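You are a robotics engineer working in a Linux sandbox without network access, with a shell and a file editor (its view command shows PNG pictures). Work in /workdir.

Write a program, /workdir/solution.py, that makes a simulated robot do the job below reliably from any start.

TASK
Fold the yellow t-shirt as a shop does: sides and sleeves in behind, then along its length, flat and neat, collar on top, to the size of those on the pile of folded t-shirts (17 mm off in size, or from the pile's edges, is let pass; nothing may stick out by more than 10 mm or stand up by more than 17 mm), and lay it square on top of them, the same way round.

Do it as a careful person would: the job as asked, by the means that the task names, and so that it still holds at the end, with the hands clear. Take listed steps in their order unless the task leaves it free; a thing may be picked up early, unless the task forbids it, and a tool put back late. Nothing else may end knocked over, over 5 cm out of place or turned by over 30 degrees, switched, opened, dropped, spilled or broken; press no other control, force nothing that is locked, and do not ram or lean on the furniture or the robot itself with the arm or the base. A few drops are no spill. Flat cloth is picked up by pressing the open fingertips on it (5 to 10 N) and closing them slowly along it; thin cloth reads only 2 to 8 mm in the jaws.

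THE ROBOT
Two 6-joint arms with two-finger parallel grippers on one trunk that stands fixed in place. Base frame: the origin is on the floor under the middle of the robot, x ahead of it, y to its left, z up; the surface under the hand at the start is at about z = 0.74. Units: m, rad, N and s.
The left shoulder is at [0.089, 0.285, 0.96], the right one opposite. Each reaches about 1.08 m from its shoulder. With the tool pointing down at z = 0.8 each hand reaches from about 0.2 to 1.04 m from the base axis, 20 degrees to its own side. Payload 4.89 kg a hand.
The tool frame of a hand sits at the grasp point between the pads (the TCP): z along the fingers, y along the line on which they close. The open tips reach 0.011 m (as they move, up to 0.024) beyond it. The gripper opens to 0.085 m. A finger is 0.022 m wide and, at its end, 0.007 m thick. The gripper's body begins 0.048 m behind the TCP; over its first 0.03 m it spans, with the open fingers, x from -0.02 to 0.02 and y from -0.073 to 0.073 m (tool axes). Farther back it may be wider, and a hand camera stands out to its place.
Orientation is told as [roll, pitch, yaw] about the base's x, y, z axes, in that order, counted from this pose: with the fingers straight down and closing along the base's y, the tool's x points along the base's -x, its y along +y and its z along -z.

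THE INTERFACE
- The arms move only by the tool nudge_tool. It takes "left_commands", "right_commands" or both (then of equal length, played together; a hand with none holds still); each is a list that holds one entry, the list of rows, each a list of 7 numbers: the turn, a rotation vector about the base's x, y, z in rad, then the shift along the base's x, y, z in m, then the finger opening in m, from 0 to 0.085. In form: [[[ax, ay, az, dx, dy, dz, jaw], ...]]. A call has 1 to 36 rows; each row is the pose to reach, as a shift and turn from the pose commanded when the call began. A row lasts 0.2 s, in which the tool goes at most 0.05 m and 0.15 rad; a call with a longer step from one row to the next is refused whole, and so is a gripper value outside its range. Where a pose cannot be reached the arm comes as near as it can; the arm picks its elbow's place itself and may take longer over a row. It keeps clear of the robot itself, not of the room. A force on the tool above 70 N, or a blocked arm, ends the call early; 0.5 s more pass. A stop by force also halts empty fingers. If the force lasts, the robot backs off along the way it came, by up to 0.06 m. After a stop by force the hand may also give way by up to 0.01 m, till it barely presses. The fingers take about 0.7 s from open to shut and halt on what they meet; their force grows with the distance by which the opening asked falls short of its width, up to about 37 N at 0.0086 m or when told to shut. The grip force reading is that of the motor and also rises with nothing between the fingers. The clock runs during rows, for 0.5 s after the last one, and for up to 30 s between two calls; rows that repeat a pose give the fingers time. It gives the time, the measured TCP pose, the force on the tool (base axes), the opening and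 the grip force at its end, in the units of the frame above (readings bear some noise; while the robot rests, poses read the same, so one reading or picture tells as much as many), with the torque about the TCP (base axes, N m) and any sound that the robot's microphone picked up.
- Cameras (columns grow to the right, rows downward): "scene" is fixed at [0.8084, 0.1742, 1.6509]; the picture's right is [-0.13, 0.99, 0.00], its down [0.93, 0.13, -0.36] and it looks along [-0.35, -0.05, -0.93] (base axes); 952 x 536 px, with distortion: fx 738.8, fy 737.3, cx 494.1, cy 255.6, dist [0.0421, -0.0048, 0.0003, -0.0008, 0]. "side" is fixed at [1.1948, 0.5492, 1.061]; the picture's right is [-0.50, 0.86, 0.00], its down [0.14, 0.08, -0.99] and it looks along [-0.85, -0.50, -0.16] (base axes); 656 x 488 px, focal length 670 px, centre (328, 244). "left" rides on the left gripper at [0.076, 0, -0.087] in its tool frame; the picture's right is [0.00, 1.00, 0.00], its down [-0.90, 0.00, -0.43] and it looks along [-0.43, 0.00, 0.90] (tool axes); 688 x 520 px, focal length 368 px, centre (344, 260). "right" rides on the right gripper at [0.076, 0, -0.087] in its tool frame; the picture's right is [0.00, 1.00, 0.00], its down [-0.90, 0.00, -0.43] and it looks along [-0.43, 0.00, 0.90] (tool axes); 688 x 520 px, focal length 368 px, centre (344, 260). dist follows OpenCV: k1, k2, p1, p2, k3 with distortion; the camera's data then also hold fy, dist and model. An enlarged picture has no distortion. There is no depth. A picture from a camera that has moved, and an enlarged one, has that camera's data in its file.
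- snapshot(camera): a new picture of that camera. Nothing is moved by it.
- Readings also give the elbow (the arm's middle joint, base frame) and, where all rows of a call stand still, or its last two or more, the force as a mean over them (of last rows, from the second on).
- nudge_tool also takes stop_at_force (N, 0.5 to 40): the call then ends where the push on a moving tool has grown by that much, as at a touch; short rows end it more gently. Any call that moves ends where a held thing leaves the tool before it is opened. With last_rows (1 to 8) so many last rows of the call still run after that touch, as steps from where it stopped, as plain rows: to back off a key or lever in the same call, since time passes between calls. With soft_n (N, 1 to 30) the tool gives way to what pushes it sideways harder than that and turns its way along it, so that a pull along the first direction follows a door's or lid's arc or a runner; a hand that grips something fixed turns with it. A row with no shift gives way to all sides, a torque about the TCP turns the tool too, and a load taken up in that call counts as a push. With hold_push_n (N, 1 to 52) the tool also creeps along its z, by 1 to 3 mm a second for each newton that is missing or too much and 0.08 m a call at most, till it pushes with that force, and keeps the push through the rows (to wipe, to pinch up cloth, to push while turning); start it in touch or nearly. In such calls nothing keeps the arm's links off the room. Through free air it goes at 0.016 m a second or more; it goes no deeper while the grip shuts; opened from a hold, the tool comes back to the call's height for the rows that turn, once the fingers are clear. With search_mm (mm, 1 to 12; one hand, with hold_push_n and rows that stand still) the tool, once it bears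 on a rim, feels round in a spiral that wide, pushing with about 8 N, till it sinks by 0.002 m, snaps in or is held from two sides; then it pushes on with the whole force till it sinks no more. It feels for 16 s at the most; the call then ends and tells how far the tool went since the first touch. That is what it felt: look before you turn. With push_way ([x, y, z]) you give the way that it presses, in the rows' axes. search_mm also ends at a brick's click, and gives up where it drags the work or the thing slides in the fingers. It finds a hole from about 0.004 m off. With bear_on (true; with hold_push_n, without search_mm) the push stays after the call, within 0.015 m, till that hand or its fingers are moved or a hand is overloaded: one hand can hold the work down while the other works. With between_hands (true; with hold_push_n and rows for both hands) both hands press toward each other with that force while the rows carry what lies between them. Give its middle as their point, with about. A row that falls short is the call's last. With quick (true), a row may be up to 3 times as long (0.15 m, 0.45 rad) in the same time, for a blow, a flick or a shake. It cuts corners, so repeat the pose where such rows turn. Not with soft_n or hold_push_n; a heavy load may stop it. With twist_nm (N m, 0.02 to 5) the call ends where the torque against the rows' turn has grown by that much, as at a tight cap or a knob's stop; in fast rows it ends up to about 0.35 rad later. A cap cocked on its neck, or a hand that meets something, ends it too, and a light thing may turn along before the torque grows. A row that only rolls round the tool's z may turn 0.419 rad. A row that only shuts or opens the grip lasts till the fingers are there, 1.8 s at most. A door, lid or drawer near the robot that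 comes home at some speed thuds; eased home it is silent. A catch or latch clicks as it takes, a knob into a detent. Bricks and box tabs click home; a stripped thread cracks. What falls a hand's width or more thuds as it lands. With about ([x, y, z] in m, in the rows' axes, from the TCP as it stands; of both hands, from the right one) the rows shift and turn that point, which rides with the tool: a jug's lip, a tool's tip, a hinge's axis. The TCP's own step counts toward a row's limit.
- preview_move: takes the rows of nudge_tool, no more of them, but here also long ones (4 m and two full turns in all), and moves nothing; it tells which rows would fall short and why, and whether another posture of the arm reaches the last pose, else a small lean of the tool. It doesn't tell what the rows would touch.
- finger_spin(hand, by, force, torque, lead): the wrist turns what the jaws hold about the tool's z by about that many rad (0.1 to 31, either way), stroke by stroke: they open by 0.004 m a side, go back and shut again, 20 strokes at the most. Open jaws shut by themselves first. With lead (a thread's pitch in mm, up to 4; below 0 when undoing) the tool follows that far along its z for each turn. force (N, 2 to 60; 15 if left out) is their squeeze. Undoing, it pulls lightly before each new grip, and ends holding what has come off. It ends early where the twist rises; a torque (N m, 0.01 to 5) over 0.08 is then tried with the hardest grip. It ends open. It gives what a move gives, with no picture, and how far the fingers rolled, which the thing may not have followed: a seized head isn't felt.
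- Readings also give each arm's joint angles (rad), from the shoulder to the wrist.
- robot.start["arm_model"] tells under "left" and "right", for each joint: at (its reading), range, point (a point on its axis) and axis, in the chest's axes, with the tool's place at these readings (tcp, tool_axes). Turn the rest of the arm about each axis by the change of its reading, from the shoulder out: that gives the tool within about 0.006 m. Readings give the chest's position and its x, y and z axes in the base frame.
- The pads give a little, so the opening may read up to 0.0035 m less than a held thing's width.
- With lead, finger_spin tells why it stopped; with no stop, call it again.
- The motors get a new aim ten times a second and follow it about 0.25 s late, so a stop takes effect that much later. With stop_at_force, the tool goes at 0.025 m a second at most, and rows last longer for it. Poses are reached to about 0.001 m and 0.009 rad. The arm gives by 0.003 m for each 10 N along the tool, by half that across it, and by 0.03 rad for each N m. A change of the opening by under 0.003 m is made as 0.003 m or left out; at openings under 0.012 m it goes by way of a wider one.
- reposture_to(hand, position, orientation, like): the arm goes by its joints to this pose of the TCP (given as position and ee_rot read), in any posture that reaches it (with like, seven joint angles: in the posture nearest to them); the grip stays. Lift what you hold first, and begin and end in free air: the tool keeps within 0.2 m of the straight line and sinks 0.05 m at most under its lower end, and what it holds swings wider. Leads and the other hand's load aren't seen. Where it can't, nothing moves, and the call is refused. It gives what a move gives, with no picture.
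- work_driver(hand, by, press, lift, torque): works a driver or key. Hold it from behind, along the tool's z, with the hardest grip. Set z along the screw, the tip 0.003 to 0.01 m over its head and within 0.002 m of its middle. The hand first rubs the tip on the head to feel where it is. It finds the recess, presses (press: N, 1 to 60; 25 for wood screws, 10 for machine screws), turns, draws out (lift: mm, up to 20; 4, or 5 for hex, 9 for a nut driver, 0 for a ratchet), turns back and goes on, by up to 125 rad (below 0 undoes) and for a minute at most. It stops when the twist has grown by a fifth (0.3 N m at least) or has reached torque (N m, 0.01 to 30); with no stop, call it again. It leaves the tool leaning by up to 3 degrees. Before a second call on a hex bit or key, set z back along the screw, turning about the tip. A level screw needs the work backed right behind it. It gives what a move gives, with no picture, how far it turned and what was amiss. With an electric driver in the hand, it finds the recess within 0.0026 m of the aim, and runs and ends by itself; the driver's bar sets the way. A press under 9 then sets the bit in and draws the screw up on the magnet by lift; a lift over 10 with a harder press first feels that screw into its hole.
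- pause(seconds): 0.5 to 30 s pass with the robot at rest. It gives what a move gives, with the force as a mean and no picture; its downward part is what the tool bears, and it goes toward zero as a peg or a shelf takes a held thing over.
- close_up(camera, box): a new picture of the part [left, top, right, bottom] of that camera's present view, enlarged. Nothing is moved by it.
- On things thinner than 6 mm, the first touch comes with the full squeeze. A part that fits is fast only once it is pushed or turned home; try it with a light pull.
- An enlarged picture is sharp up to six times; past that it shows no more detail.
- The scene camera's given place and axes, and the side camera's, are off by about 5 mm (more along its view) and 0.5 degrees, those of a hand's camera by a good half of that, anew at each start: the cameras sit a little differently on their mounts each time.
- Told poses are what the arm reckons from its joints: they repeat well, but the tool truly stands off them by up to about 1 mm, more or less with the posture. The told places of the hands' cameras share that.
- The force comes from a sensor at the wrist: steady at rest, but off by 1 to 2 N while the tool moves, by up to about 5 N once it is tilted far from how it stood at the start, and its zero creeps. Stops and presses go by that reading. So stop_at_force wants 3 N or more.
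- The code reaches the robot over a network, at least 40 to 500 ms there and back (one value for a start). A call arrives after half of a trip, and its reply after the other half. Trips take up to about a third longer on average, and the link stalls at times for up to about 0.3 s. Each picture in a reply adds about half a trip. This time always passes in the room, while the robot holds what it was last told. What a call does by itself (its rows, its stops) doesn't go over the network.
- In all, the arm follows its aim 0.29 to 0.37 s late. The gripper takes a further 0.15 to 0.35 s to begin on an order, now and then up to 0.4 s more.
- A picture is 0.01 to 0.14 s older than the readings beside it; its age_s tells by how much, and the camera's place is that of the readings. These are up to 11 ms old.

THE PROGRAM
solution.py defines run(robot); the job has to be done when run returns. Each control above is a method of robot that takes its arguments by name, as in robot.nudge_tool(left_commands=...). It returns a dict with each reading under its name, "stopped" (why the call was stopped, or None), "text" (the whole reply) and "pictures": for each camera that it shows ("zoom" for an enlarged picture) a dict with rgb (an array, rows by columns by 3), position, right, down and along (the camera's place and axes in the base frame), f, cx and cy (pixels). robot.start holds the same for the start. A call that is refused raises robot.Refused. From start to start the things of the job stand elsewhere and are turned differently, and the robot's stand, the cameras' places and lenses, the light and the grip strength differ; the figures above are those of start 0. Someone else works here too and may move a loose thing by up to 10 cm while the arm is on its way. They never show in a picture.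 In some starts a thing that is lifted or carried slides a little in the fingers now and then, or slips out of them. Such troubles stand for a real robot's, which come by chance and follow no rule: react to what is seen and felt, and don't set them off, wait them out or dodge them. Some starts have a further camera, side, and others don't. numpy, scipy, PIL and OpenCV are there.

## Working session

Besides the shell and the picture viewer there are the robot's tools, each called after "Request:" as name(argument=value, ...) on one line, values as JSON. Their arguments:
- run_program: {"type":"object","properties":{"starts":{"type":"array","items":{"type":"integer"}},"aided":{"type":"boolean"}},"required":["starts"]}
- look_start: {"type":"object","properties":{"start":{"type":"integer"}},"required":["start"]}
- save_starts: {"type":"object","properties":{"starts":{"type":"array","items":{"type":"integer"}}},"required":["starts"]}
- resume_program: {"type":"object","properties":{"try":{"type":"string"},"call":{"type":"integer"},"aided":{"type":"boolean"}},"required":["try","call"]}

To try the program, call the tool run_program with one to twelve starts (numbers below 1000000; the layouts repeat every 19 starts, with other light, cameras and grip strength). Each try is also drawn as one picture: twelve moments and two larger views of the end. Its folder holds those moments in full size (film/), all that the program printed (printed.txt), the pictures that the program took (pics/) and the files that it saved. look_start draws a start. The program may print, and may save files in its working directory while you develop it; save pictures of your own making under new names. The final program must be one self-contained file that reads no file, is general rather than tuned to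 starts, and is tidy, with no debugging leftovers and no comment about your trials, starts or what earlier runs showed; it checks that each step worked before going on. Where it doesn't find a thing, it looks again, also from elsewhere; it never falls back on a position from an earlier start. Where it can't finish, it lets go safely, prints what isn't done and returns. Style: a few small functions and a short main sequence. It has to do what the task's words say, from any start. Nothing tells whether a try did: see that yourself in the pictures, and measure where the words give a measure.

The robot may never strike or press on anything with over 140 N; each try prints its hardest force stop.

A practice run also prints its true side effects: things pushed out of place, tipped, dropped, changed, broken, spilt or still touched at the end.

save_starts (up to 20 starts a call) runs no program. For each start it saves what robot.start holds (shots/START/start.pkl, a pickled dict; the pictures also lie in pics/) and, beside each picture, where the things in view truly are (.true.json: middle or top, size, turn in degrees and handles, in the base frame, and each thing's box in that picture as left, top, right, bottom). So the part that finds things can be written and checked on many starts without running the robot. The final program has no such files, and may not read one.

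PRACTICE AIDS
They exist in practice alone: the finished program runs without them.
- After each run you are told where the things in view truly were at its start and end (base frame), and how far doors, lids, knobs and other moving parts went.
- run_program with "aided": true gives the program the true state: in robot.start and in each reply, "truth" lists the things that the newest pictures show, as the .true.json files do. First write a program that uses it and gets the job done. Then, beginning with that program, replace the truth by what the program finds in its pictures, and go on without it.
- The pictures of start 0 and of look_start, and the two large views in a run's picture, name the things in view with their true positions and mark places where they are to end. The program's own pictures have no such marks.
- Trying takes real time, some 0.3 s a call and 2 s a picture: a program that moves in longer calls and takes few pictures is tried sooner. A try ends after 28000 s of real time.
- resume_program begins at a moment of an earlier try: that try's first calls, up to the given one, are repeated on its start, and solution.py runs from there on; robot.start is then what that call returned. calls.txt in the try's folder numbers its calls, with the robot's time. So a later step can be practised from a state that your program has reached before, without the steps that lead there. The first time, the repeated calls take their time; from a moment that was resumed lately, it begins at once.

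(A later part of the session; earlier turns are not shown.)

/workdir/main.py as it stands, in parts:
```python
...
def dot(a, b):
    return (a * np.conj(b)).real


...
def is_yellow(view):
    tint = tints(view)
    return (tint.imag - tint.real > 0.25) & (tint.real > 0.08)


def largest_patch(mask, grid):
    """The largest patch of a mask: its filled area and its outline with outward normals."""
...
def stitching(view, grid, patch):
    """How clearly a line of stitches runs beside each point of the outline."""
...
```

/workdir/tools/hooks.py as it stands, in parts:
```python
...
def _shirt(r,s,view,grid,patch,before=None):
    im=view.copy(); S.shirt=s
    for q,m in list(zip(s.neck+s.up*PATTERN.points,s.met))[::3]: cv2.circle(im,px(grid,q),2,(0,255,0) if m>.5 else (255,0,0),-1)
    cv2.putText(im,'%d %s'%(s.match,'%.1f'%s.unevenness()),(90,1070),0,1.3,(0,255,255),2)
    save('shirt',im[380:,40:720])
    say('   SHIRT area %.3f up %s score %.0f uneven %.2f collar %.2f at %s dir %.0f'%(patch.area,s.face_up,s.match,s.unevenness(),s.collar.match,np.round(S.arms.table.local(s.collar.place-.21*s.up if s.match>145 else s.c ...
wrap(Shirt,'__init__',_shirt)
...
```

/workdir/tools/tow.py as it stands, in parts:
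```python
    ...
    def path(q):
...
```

View /workdir/viz/a.jpg

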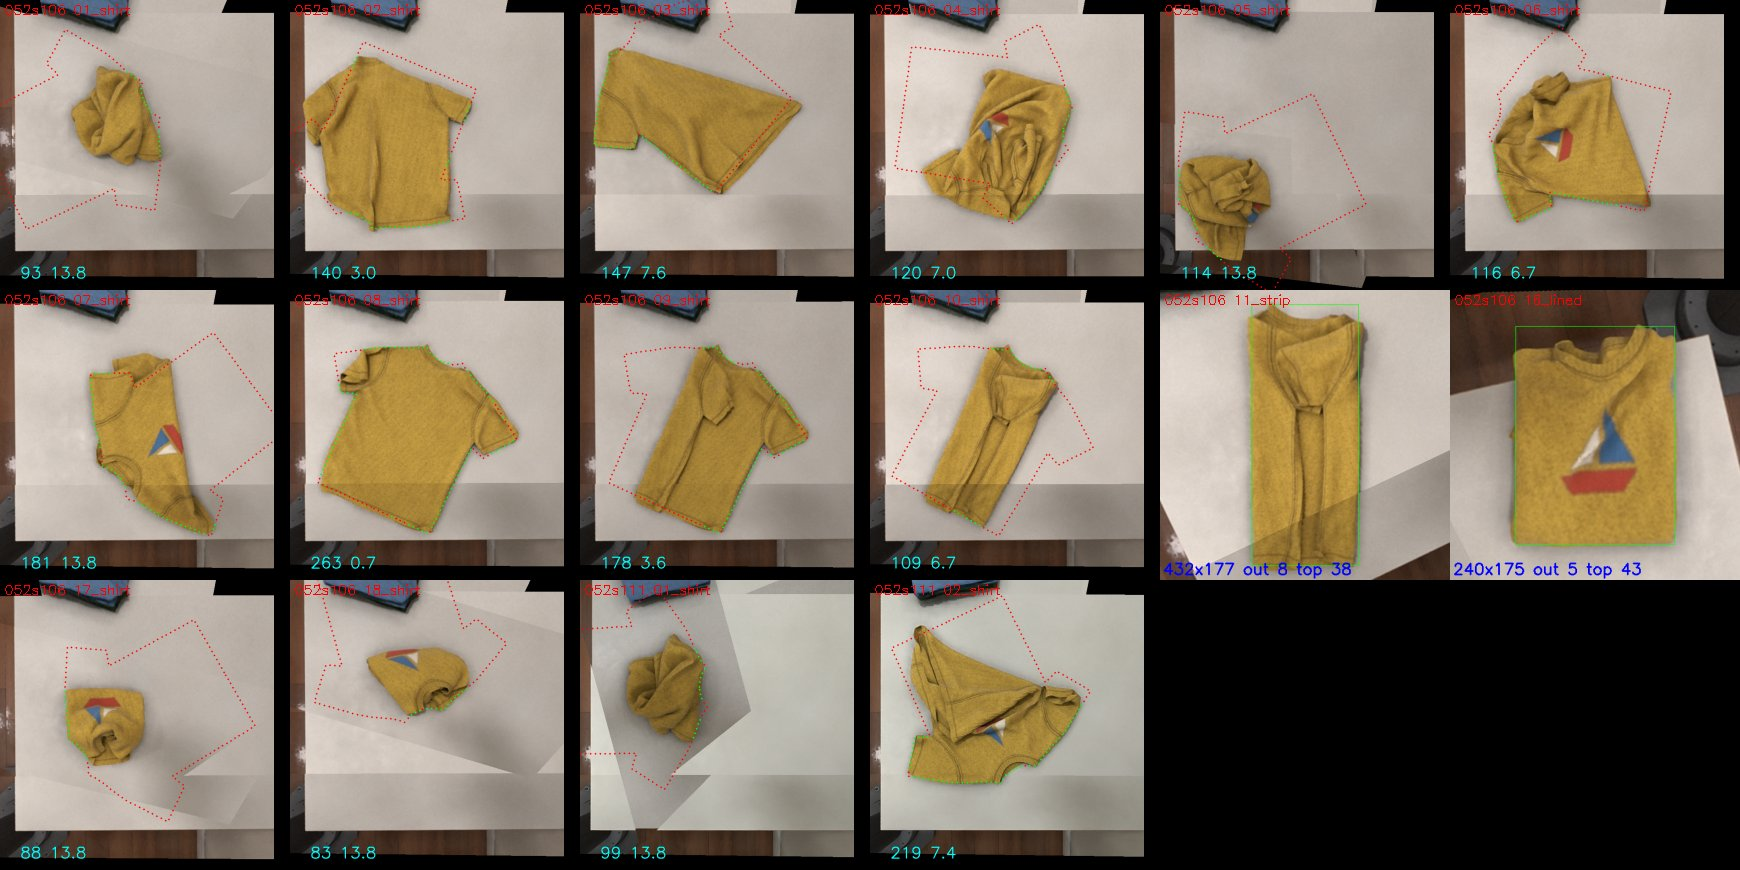

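```bash
cd /workdir; cat > /tmp/hemt.py <<'E'
import sys,glob; sys.path[:0]=['/workdir']
import cv2,numpy as np
from main import *
for spec in sys.argv[1:]:
    r,ks=spec.split(':')
    for k in ks.split(','):
        f=glob.glob(f'/workdir/runs/{r.replace("_","_start")}/top{int(k):02d}_shirt.png')[0]
        im=cv2.imread(f)[...,::-1].copy(); dots=((im==(0,255,0)).all(2)|(im==(255,0,0)).all(2)).astype(np.uint8); im=cv2.inpaint(im,dots,2,cv2.INPAINT_TELEA)
        g=np.add.outer(-np.arange(im.shape[0])*.001,-1j*np.arange(im.shape[1])*.001)
        p=largest_patch(is_yellow(im),g); st=stitching(im,g,p)
        bulge = dot(2 * p.points - np.roll(p.points, 25) - np.roll(p.points, -25), p.normals)
        idx=np.flatnonzero((bulge > 0.008) & (bulge == maximum_filter1d(bulge, 41, mode="wrap")))
        out=[]
        for i,j in permutations(idx,2):
            run=np.arange(i,i+(j-i)%len(p.points))%len(p.points); d=abs(p.points[i]-p.points[j]); arc=np.abs(np.diff(p.points[run])).sum()
            if .22<d<.36 and arc<1.25*d: out.append('d%.0f a%.2f s%.0f/%.0f'%(1000*d,arc/d,*(1000*np.percentile(st[run],[25,50]))))
        print(r,k,'area %.3f'%p.area,' | '.join(out))
E
python3 /tmp/hemt.py 051_106:2,3,4,5 052_106:2,3,4,6,7,8 052_123:3,4,5,6,10,11,12 052_122:3,6,7,8,9 052_111:2,3 051_97:2,3 051_109:2,3
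```

```text
051_106 2 area 0.119 d237 a1.10 s10/14 | d319 a1.25 s11/16 | d323 a1.14 s13/19 | d230 a1.13 s2/19 | d311 a1.16 s19/96 | d233 a1.01 s95/109 | d246 a1.16 s8/13 | d294 a1.15 s9/16 | d308 a1.19 s12/17 | d252 a1.19 s11/16 | d308 a1.03 s12/16 | d246 a1.01 s11/15 | d273 a1.20 s12/16
051_106 3 area 0.100 d232 a1.01 s7/13 | d310 a1.22 s13/19 | d299 a1.01 s60/84
051_106 4 area 0.091 d307 a1.06 s11/19 | d318 a1.04 s16/22 | d220 a1.01 s12/20 | d324 a1.15 s67/98 | d238 a1.19 s48/84
051_106 5 area 0.143 d344 a1.16 s13/20 | d247 a1.19 s12/15 | d312 a1.01 s102/109 | d250 a1.17 s7/11 | d281 a1.16 s8/11 | d245 a1.15 s0/10 | d322 a1.23 s3/26 | d235 a1.05 s-0/8 | d320 a1.13 s2/24 | d353 a1.13 s6/16 | d231 a1.08 s19/51 | d241 a1.08 s7/15 | d308 a1.08 s7/13
052_106 2 area 0.123 d239 a1.16 s2/5 | d246 a1.09 s3/11 | d357 a1.14 s6/12 | d269 a1.17 s10/15 | d303 a1.12 s17/97 | d244 a1.15 s5/9 | d299 a1.14 s6/10 | d301 a1.20 s13/16 | d268 a1.20 s13/15 | d298 a1.01 s12/15 | d262 a1.00 s12/14 | d258 a1.22 s3/6
052_106 3 area 0.104 d233 a1.01 s11/17 | d335 a1.16 s30/91 | d243 a1.20 s22/77 | d296 a1.00 s62/96
052_106 4 area 0.082 d277 a1.14 s-3/32 | d314 a1.21 s1/24 | d261 a1.07 s4/8 | d322 a1.02 s5/12 | d350 a1.06 s5/12 | d224 a1.11 s4/8
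052_106 6 area 0.096 d360 a1.14 s10/18 | d305 a1.10 s11/18 | d332 a1.11 s13/20 | d242 a1.12 s10/15 | d334 a1.01 s6/12 | d228 a1.16 s8/33 | d331 a1.19 s8/22 | d245 a1.08 s3/14
052_106 7 area 0.075 d252 a1.21 s12/20 | d331 a1.10 s8/17 | d335 a1.07 s6/18
052_106 8 area 0.139 d289 a1.16 s11/17 | d253 a1.18 s12/17 | d289 a1.01 s101/106 | d233 a1.20 s6/8 | d322 a1.18 s6/11 | d316 a1.05 s7/12 | d356 a1.10 s4/9 | d222 a1.04 s5/11 | d270 a1.08 s3/9 | d319 a1.18 s3/8 | d226 a1.09 s3/7 | d241 a1.17 s3/7
052_123 3 area 0.119 d238 a1.21 s14/19 | d294 a1.18 s15/20 | d292 a1.16 s19/25 | d278 a1.01 s19/23 | d249 a1.13 s5/10 | d248 a1.19 s6/12 | d330 a1.16 s4/11 | d253 a1.17 s3/12 | d263 a1.10 s23/55 | d231 a1.04 s41/67
052_123 4 area 0.092 d287 a1.01 s81/112 | d238 a1.13 s16/22 | d324 a1.12 s18/31 | d223 a1.04 s1/10
052_123 5 area 0.068 d303 a1.01 s96/113 | d223 a1.17 s8/12
052_123 6 area 0.061 d283 a1.14 s92/106
052_123 10 area 0.072 d295 a1.11 s6/19 | d255 a1.11 s4/20 | d269 a1.12 s-22/23 | d326 a1.19 s16/21 | d306 a1.08 s15/20 | d266 a1.00 s17/20
052_123 11 area 0.080 d242 a1.04 s17/29 | d316 a1.05 s13/21 | d223 a1.01 s10/17 | d333 a1.07 s46/96 | d250 a1.08 s35/79 | d278 a1.04 s1/11
052_123 12 area 0.138 d237 a1.23 s13/16 | d277 a1.20 s14/18 | d239 a1.15 s19/28 | d316 a1.22 s22/38 | d224 a1.04 s18/24 | d310 a1.11 s22/39 | d349 a1.11 s14/23 | d252 a1.06 s13/23 | d315 a1.07 s9/19 | d224 a1.01 s8/12 | d344 a1.15 s14/22 | d254 a1.18 s13/19 | d298 a1.01 s43/102
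052_122 3 area 0.120 d312 a1.04 s23/46 | d281 a1.00 s28/49 | d249 a1.16 s15/88 | d327 a1.14 s22/96 | d359 a1.19 s15/83 | d224 a1.02 s-1/4 | d307 a1.06 s1/9 | d260 a1.04 s-0/7
052_122 6 area 0.107 d285 a1.01 s85/97 | d232 a1.21 s4/11 | d319 a1.19 s7/16 | d297 a1.02 s1/5
052_122 7 area 0.093 d244 a1.19 s24/52 | d327 a1.16 s31/73 | d224 a1.01 s11/18 | d315 a1.07 s15/23 | d312 a1.05 s-1/6
052_122 8 area 0.144 d223 a1.02 s3/13 | d323 a1.16 s13/23 | d238 a1.19 s11/19 | d289 a1.01 s70/87 | d308 a1.10 s49/81 | d251 a1.17 s4/8 | d348 a1.14 s5/11 | d301 a1.16 s4/11 | d319 a1.05 s12/24 | d222 a1.01 s15/31 | d316 a1.07 s5/15
052_122 9 area 0.146 d251 a1.21 s12/16 | d336 a1.17 s13/18 | d222 a1.02 s5/9 | d317 a1.06 s7/20 | d270 a1.05 s8/24 | d314 a1.05 s-3/11 | d314 a1.14 s3/7 | d355 a1.13 s4/8 | d222 a1.17 s2/5 | d262 a1.16 s2/6 | d312 a1.07 s60/66 | d288 a1.01 s63/67
052_111 2 area 0.101 d271 a1.24 s25/41 | d227 a1.01 s19/24 | d315 a1.08 s21/33 | d294 a1.09 s10/16
052_111 3 area 0.138 d310 a1.20 s18/27 | d225 a1.20 s12/22 | d307 a1.01 s111/116 | d225 a1.18 s18/37 | d306 a1.18 s20/94 | d303 a1.11 s11/59 | d306 a1.11 s22/58 | d221 a1.03 s20/35
051_97 2 area 0.100 d268 a1.24 s12/39 | d358 a1.19 s22/58 | d226 a1.02 s13/19 | d318 a1.09 s15/26 | d255 a1.08 s7/14 | d294 a1.09 s7/14
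051_97 3 area 0.137 d278 a1.16 s17/46 | d221 a1.13 s14/28 | d301 a1.02 s97/107 | d236 a1.21 s10/14 | d319 a1.19 s12/16 | d227 a1.01 s10/18 | d316 a1.07 s13/26 | d306 a1.13 s18/75 | d263 a1.07 s49/88 | d223 a1.07 s9/33 | d331 a1.17 s9/32
051_109 2 area 0.096 d266 a1.22 s31/56 | d358 a1.17 s38/72 | d224 a1.02 s8/17 | d321 a1.08 s12/24 | d289 a1.08 s0/11 | d293 a1.20 s-1/9
051_109 3 area 0.135 d335 a1.15 s18/91 | d294 a1.11 s55/96 | d298 a1.01 s113/117 | d247 a1.19 s6/12 | d341 a1.15 s7/16 | d290 a1.03 s7/15
```

```bash
cd /workdir; cp main.py tools/main_v52.py; wc -l main.py; sed -n 1,420p main.py
```

```text
1590 main.py
"""Spread out a crumpled yellow t-shirt, fold it as a shop does and lay it on the pile.

Places and directions on the table are complex numbers x + iy of the base frame.
A hand's pose is [x, y, height of the shut fingertips over the table, yaw, lean x, lean y, opening].
"""
from contextlib import contextmanager, suppress
from itertools import combinations, permutations, product
from types import SimpleNamespace

import cv2
import numpy as np
from scipy.ndimage import gaussian_filter, gaussian_filter1d, grey_opening, maximum_filter1d
from scipy.spatial import cKDTree
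from scipy.spatial.transform import Rotation

HANDS = ("left", "right")
SIDE = {"left": 1, "right": -1}
OTHER = {"left": "right", "right": "left"}
BASE = {"left": 0.06 + 0.42j, "right": 0.06 - 0.42j}
BASE_Z, TABLE_Z, TABLE_DEPTH = 0.96, 0.74, 0.70
FINGERTIP, AJAR, OPEN = 0.0245, 0.02, 0.085
TOOL_DOWN = np.diag([-1.0, 1.0, -1.0])
UP = np.array([0.0, 0.0, 1.0])
SIZE_LIMIT, STICK_OUT_LIMIT, STAND_UP_LIMIT = 0.017, 0.010, 0.017


class Setback(Exception):
    """A step did not work; the shirt has to be looked at anew."""


class FallingShort(Setback):
    """A hand did not get to where it was sent."""


class Unable(Exception):
    """The job cannot be carried on."""


# ---------------------------------------------------------------- geometry

def unit(z):
    return z / (np.abs(z) + 1e-12)


def dot(a, b):
    return (a * np.conj(b)).real


def length(v):
    return np.linalg.norm(v, axis=-1)


def median(z):
    return complex(np.median(z.real), np.median(z.imag))


def space(z, height=0.0):
    return np.stack(np.broadcast_arrays(np.real(z), np.imag(z), height), -1)


def plane(p):
    return p[..., 0] + 1j * p[..., 1]


def pose(place, height, yaw, lean=0j, jaw=0.0):
    return np.stack(np.broadcast_arrays(np.real(place), np.imag(place), height, yaw, np.real(lean), np.imag(lean), jaw), -1)


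def moved(q, shift=0j, rise=0.0, jaw=None):
    return q + pose(shift, rise, 0.0, jaw=0.0 if jaw is None else jaw - q[..., 6])


def unwrapped(turns):
    """Rotation vectors that run on without a jump where they pass half a turn."""
    for k in range(1, len(turns)):
        beyond = turns[k] * (1 - 2 * np.pi / (length(turns[k]) + 1e-9))
        turns[k] = min(turns[k], beyond, key=lambda turn: length(turn - turns[k - 1]))
    return turns


def tool_frames(poses):
    """TCP positions and tool axes of poses."""
    q = np.atleast_2d(poses)
    turn = Rotation.from_rotvec(space(-1j * plane(q[:, 4:6]))) * Rotation.from_rotvec(q[:, 3:4] * UP)
    axes = turn.as_matrix() @ TOOL_DOWN
    return q[:, :3] + TABLE_Z * UP - FINGERTIP * axes[:, :, 2], axes


def pose_at(hand, tip, axes, jaw):
    """The pose with the fingertips at a point over the table and the tool along given axes."""
    lean = unit(plane(axes[:, 2])) * np.arccos(np.clip(-axes[2, 2], -1, 1))
    ahead = -plane(Rotation.from_rotvec(space(1j * lean)).apply(axes[:, 0]))
    return pose(plane(tip), tip[2], yaw_of(hand, plane(tip), ahead), lean, jaw)


def heading_to(hand, offset):
    """The direction of an arm's plane when its wrist is at an offset from its base."""
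    return unit(offset) * np.exp(1j * SIDE[hand] * np.arcsin(np.minimum(1, 0.134 / np.abs(offset))))


def yaw_of(hand, place, ahead):
    """The yaw that turns the side opposite the camera to a direction, within the wrist's range."""
    heading = heading_to(hand, place - BASE[hand])
    return np.angle(heading) + np.angle(ahead / heading)


# ---------------------------------------------------------------- the arms

HAND_BALLS = np.array([
    (0, 0, 0.005, 0.018), (0, 0.035, -0.04, 0.026), (0, -0.035, -0.04, 0.026), (0, 0.04, -0.07, 0.026),
    (0, -0.04, -0.07, 0.026), (0, 0, -0.105, 0.045), (0, 0, -0.16, 0.045), (0, 0, -0.21, 0.045),
    (0, 0, -0.262, 0.05), (0.08, 0, -0.095, 0.028), (-0.055, 0, -0.10, 0.03)])
RADII = np.r_[HAND_BALLS[:, 3], [0.05] * 4, [0.045] * 5, 0.07, 0.075, [0.055] * 4, 0.075, 0.07, 0.07]
WRIST, SHOULDER = slice(0, 14), slice(-6, None)
UPPER_ARM, FOREARM, LEAST_SPAN, ARM_SPAN = 0.425, 0.392, 0.14, 0.797
BEAM_FRONT, BEAM_TOP, MAST = 0.17, 0.80, 0.06 + 0j
AMPLE_ROOM, SCANT_ROOM = 0.022, 0.01
CLEAR = 0.04  # a hand that has risen this far is clear of the cloth


def posture(hand, poses):
    """How far the arm is stretched, its wrist roll, and the centres of balls that cover it."""
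    tcp, axes = tool_frames(poses)
    side, base, fingers = SIDE[hand], space(BASE[hand], BASE_Z), axes[:, :, 2]
    wrist = tcp - 0.242 * fingers - base
    heading = heading_to(hand, plane(wrist))
    ahead, across = space(heading), side * space(1j * heading)
    link = side * np.cross(fingers, across)
    link /= length(link)[:, None]
    knuckle = wrist - 0.1 * link
    forearm_end = knuckle + 0.127 * across
    out, high = (forearm_end * ahead).sum(1), forearm_end[:, 2]
    span = np.hypot(out, high)
    lift = np.arctan2(high, out) + np.arccos(
        np.clip((span ** 2 + UPPER_ARM ** 2 - FOREARM ** 2) / (2 * UPPER_ARM * span), -1, 1))
    elbow = UPPER_ARM * (np.cos(lift)[:, None] * ahead + np.sin(lift)[:, None] * UP)
    arm = [knuckle + 0.03 * link, knuckle - 0.02 * link, (knuckle + forearm_end) / 2, forearm_end + 0.015 * across]
    arm += [forearm_end + t * (elbow - forearm_end) for t in (0.18, 0.36, 0.54, 0.72, 0.88, 1)]
    arm += [t * elbow - 0.14 * across for t in (1, 0.8, 0.6, 0.4, 0.2, 0)] + [0 * elbow, 0 * elbow - 0.1 * UP]
    balls = np.concatenate([tcp[:, None] + np.einsum("nij,kj->nki", axes, HAND_BALLS[:, :3]),
                            np.stack(arm, 1) + base], 1)
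    roll = np.arctan2(-(axes[:, :, 0] * np.cross(link, fingers)).sum(1), -(axes[:, :, 0] * link).sum(1))
    return span, roll, balls


def within_reach(hand, poses, way=None):
    """The poses, leaning away from the shoulder (or a given way) as far as it takes to reach them."""
    poses = np.atleast_2d(poses)
    outward = np.zeros_like(poses)
    outward[:, 4:6] = space(unit(plane(poses) - BASE[hand]) if way is None else way)[..., :2]
    outward[posture(hand, poses)[0] <= ARM_SPAN] = 0
    low, high = np.zeros((len(poses), 1)), np.full((len(poses), 1), 1.2)
    for _ in range(9 if outward.any() else 0):
        middle = (low + high) / 2
        reached = posture(hand, poses + middle * outward)[0][:, None] <= ARM_SPAN
        low, high = np.where(reached, low, middle), np.where(reached, middle, high)
    return poses + high * outward


def timed(start, paths, speed=0.048, turn=0.14):
    """Rows that take the hands from their start poses through the paths, in step with each other."""
    count = max(len(path) for path in paths.values())
    keys = {h: np.array([start[h], *paths.get(h, [])]) for h in HANDS}
    keys = {h: np.pad(k, ((0, count + 1 - len(k)), (0, 0)), "edge") for h, k in keys.items()}
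    fine, limit = {h: [keys[h][:1]] for h in HANDS}, []
    for i, step in enumerate(np.broadcast_to(speed, count)):
        change = {h: keys[h][i + 1] - keys[h][i] for h in HANDS}
        n = 1 + int(max(max(6 * length(d[:3]) / step, 6 * length(d[3:6]) / turn) for d in change.values()))
        for h in HANDS:
            fine[h].append(keys[h][i] + np.arange(1, n + 1)[:, None] / n * change[h])
        limit += [step] * n
    fine = {h: within_reach(h, np.concatenate(fine[h])) for h in HANDS}
    effort = 0
    for h in HANDS:
        tcp, axes = tool_frames(fine[h])
        turns = Rotation.from_matrix(axes[1:] @ axes[:-1].transpose(0, 2, 1)).magnitude()
        effort = np.maximum(effort, np.maximum(length(np.diff(tcp, axis=0)) / limit, turns / turn))
    clock = np.r_[0, np.cumsum(effort + 1e-9)]
    n = int(np.ceil(clock[-1]))
    ticks = clock[-1] * np.arange(1, n + 1) / n
    return {h: np.stack([np.interp(ticks, clock, column) for column in fine[h].T], 1) for h in HANDS}


def joined(first, then):
    """Paths of both hands, followed by further ones when both have come to their ends."""
    count = max(len(path) for path in first.values())
    return {h: [*path, *[path[-1]] * (count - len(path)), *then.get(h, [])] for h, path in first.items()}


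def gaps(balls, radii, others, other_radii):
    squares = (balls ** 2).sum(2)[:, :, None] + (others ** 2).sum(2)[:, None] - 2 * balls @ others.transpose(0, 2, 1)
    return (np.sqrt(np.abs(squares)) - radii[:, None] - other_radii).min((1, 2))


def clearances(rows, table):
    """For each row, the least room (m) that it leaves to the robot itself, to what stands about, and in reach."""
    room, balls = [], {}
    for h in HANDS:
        span, roll, balls[h] = posture(h, rows[h])
        wrist = balls[h][:, WRIST]
        over_beam = np.hypot(np.maximum(0, wrist[..., 0] - BEAM_FRONT), np.maximum(0, wrist[..., 2] - BEAM_TOP))
        room += [10 * (ARM_SPAN + 0.006 - span), span - LEAST_SPAN, 0.3 * (3.0 - np.abs(roll)),
                 (TABLE_DEPTH - table.local(plane(balls[h])).imag - RADII).min(1),
                 (balls[h][:, 5:, 2] - RADII[5:]).min(1) - TABLE_Z + 0.003,
                 (np.minimum(over_beam, np.abs(plane(wrist) - MAST) - 0.03) - RADII[WRIST]).min(1),
                 gaps(wrist, RADII[WRIST], balls[h][:, SHOULDER], RADII[SHOULDER]), np.abs(plane(wrist[:, 8]) - BASE[h]) - 0.18]
        if table.obstacle:
            above = np.maximum(0, wrist[..., 2] - TABLE_Z - table.obstacle.height - 0.01)
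            room.append((np.hypot(table.obstacle.distance(plane(wrist)), above) - RADII[WRIST]).min(1) + 0.012)
    return np.min(np.broadcast_arrays(*room, gaps(balls["left"], RADII, balls["right"], RADII)), 0)


def clearance(rows, table):
    return clearances(rows, table).min()


def rooms(stages, table):
    """The least room of candidates that pass through stages; a stage holds each hand's pose for every candidate."""
    room = np.full(len(stages[0]["left"]), np.inf)
    for stage in stages:
        kept = room > SCANT_ROOM
        if kept.any():
            room[kept] = np.minimum(room[kept], clearances({h: within_reach(h, stage[h][kept]) for h in HANDS}, table))
    return room


class Arms:
    """Moves the two hands along checked paths and keeps track of where they are."""

    def __init__(self, robot, table):
        self.robot, self.table, self.reading = robot, table, robot.start
        self.pose, self.aim, self.unsure = {}, {}, set()
        for h in HANDS:
            self.take_reading(h)

    def take_reading(self, hand):
        axes = Rotation.from_euler("xyz", self.reading[hand + "_ee_rot"]).as_matrix() @ TOOL_DOWN
        tip = np.array(self.reading[hand + "_position"]) + FINGERTIP * axes[:, 2] - TABLE_Z * UP
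        jaw = self.pose[hand][6] if hand in self.pose else min(OPEN, self.reading[hand + "_gripper_width"])
        self.pose[hand] = self.aim[hand] = pose_at(hand, tip, axes, jaw)

    def room(self, paths, start=None):
        return clearance(timed(start or self.aim, paths), self.table)

    def commands(self, rows):
        """Rows of poses as the robot takes them: turns and shifts from where the hands were sent last."""
        commands = {}
        for h, poses in rows.items():
            tcp, axes = tool_frames(np.vstack([self.pose[h], poses]))
            turns = unwrapped(Rotation.from_matrix(axes[1:] @ axes[0].T).as_rotvec())
            commands[h + "_commands"] = [np.c_[turns, tcp[1:] - tcp[0], np.clip(poses[:, 6], 0, OPEN)].tolist()]
        return commands

    def can_follow(self, paths):
        """Whether the robot's own preview has nothing against the paths."""
        rows = timed(self.aim, paths)
        some = np.unique(np.linspace(0, len(rows["left"]) - 1, 36).round().astype(int))
        try:
            return "fall short" not in self.robot.preview_move(**self.commands({h: rows[h][some] for h in HANDS}))["text"]
        except self.robot.Refused:
            return True

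    def move(self, paths, speed=0.048, **options):
        """Follows the paths; returns whether a stop that was asked for ended the move."""
        rows = timed(self.aim, paths, speed)
        if clearance(rows, self.table) < min(0.004, clearance(self.pose, self.table) - 0.003):
            raise Setback("no room for a move")
        touched = self.play({h: rows[h] for h in paths}, **options)
        if not touched and not options:
            self.aim.update({h: path[-1] + self.pose[h] - rows[h][-1] for h, path in paths.items()})
        return touched

    def play(self, rows, **options):
        for first in range(0, len(next(iter(rows.values()))), 36):
            part = {h: np.asarray(poses[first:first + 36]) for h, poses in rows.items()}
            try:
                self.reading = self.robot.nudge_tool(**self.commands(part), **options)
            except self.robot.Refused as refusal:
                raise Setback(f"a move was refused: {refusal}") from refusal
            for h, poses in part.items():
                self.pose[h] = self.aim[h] = poses[-1]
            stopped = self.reading["stopped"]
            short = any(length(tool_frames(self.pose[h])[0][0] - self.reading[h + "_position"]) > 0.012 for h in rows)
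            for h in rows:
                if stopped or short or "hold_push_n" in options:
                    self.unsure.add(h)
                    self.take_reading(h)
                elif h in self.unsure and self.pose[h][2] > 0.07:
                    self.unsure.remove(h)
                    self.take_reading(h)
            if stopped and "stop_at_force" in options and "as was asked" in stopped:
                return True
            if stopped:
                raise Setback(stopped)
            if short and "hold_push_n" not in options:
                raise FallingShort("a hand fell short of its aim")
        return False

    def holds(self, hand):
        return self.pose[hand][6] == 0 and self.reading[hand + "_gripper_width"] > 0.0007

    def picture(self, camera):
        return self.robot.snapshot(camera=camera)["pictures"][camera]


# ---------------------------------------------------------------- seeing

def project(picture, points):
    """Pixel places of points in space."""
    d = points - np.asarray(picture["position"])
    depth = np.maximum(d @ np.asarray(picture["along"]), 1e-3)
    x, y = d @ np.asarray(picture["right"]) / depth, d @ np.asarray(picture["down"]) / depth
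    if picture.get("dist") is not None:
        k1, k2, p1, p2, k3 = picture["dist"]
        r2 = np.minimum(x * x + y * y, 1.5)
        gain = 1 + k1 * r2 + k2 * r2 ** 2 + k3 * r2 ** 3
        x, y = x * gain + 2 * p1 * x * y + p2 * (r2 + 2 * x * x), y * gain + p1 * (r2 + 2 * y * y) + 2 * p2 * x * y
    columns, rows = picture["f"] * x + picture["cx"], picture.get("fy", picture["f"]) * y + picture["cy"]
    return np.clip(columns, -9, 9999).astype(np.float32), np.clip(rows, -9, 9999).astype(np.float32)


def hsv(rgb):
    return cv2.cvtColor(rgb, cv2.COLOR_RGB2HSV).astype(int).transpose(2, 0, 1)


class Table:
    """The table's corner next to the robot; local places are u + iv, u along its front, v toward the wall."""

    def __init__(self, pictures):
        grid = np.add.outer(np.arange(-0.3, 1.3, 0.005), 1j * np.arange(-1.1, 1.1, 0.005))
        floor = top = 0
        for picture in pictures:
            hue, saturation, value = hsv(cv2.GaussianBlur(picture["rgb"], (0, 0), 1))
            wood = ((hue < 16) | (hue > 170)) & (saturation > 75) & (value > 25) & (value < 175)
            pale = (saturation < 85) & (value > 95) & ~wood
            pixels = project(picture, space(grid, TABLE_Z))
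            floor = np.minimum(1, floor + cv2.remap(wood.astype(np.float32), *pixels, cv2.INTER_LINEAR))
            top = np.minimum(1, top + cv2.remap(pale.astype(np.float32), *pixels, cv2.INTER_LINEAR))
        top = top * (1 - floor)
        edge = (cv2.dilate(floor, np.ones((3, 3))) > 0.5) & (top > 0.5)
        slope = np.gradient(cv2.GaussianBlur(top - floor, (0, 0), 2))
        points, inward = grid[edge], unit(slope[0] + 1j * slope[1])[edge]

        def border(direction):
            votes, bins = np.histogram(dot(points[dot(inward, direction) > 0.9], direction), np.arange(-1.5, 1.5, 0.004))
            votes = np.convolve(votes, [1, 2, 1], "same")
            return np.sqrt(votes.max()), (bins[votes.argmax()] + 0.002) * direction

        self.along = max(np.exp(1j * np.radians(np.arange(-40, 130, 0.5))), key=lambda d: border(d)[0] + border(-1j * d)[0])
        self.back = -1j * self.along
        support, offsets = zip(border(self.along), border(self.back))
        self.corner, self.support, self.is_clear, self.obstacle = sum(offsets), min(support), min(support) > 8, None

    def place(self, local):
        return self.corner + self.along * np.conj(local)

    def local(self, place):
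        return np.conj((place - self.corner) / self.along)


def top_view(pictures, grid, height):
    """What hand pictures show beyond and between the open fingers, as seen from straight above a grid of places."""
    points = space(grid, TABLE_Z + height)
    view, nearest = np.zeros(grid.shape + (3,), np.uint8), np.full(grid.shape, np.inf)
    for picture in pictures:
        columns, rows = project(picture, points)
        high, wide = picture["rgb"].shape[:2]
        beyond = (columns >= 0) & (columns < wide - 1) & (rows >= 0) & (rows < 0.58 * high)
        between = (np.abs(columns - wide / 2) < 0.17 * wide) & (rows >= 0) & (rows < 0.92 * high)
        distance = length(points - picture["position"]) + ~beyond
        better = (beyond | between) & (distance < nearest)
        view[better] = cv2.remap(picture["rgb"], columns, rows, cv2.INTER_LINEAR)[better]
        nearest[better] = distance[better]
    return view


def tints(view):
    """Log ratios red to green (real) and green to blue (imaginary), which shade does not change."""
    light = np.log(cv2.GaussianBlur(view, (0, 0), 0.8) + 4.0)
    return light[..., 0] - light[..., 1] + 1j * (light[..., 1] - light[..., 2])


def is_yellow(view):
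    tint = tints(view)
    return (tint.imag - tint.real > 0.25) & (tint.real > 0.08)


def largest_patch(mask, grid):
    """The largest patch of a mask: its filled area and its outline with outward normals."""
    mask = cv2.morphologyEx(mask.astype(np.uint8), cv2.MORPH_OPEN, np.ones((3, 3)))
    contours = cv2.findContours(mask, cv2.RETR_EXTERNAL, cv2.CHAIN_APPROX_NONE)[0]
    if not contours:
        return None
    contour = max(contours, key=cv2.contourArea)
    filled = cv2.drawContours(np.zeros_like(mask), [contour], 0, 1, -1).astype(bool)
    points = grid[contour[:, 0, 1], contour[:, 0, 0]]
    smooth = gaussian_filter1d(points, 6, mode="wrap")
    normals = 1j * unit(np.roll(smooth, 1) - np.roll(smooth, -1))
    normals *= np.sign(dot(points - points.mean(), normals).sum())
    points = gaussian_filter1d(points, 1.5, mode="wrap")
    _, sides, angle = cv2.minAreaRect(space(points)[:, :2].astype(np.float32))
    return SimpleNamespace(filled=filled, area=filled.sum() * abs(grid[0, 1] - grid[0, 0]) ** 2, centre=grid[filled].mean(),
                           axis=np.exp(1j * np.radians(angle)) * (1 if sides[0] > sides[1] else 1j),
                           points=points, normals=normals, tree=cKDTree(space(points)))


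def find_print(view, grid, patch):
    """The middle of the print on the shirt's front, if it shows."""
    hue, saturation, value = hsv(view)
    printed = patch.filled & (saturation > 70) & (value > 40) & ((hue < 7) | (hue > 85))
    return median(grid[printed]) if printed.sum() / patch.filled.sum() * patch.area > 2e-4 else None


def relief(pictures, grid, heights):
    """For each place of a grid, the height at which two pictures show the same grain there."""
    def grain(picture, height):
        light = cv2.remap(picture["rgb"].sum(2).astype(np.float32), *project(picture, space(grid, TABLE_Z + height)), cv2.INTER_LINEAR)
        fine = np.tensordot(parallax, np.gradient(gaussian_filter(light, 0.9) - gaussian_filter(light, 3)), 1)
        return fine / np.sqrt(gaussian_filter(fine ** 2, 3.5) + 0.3)
```

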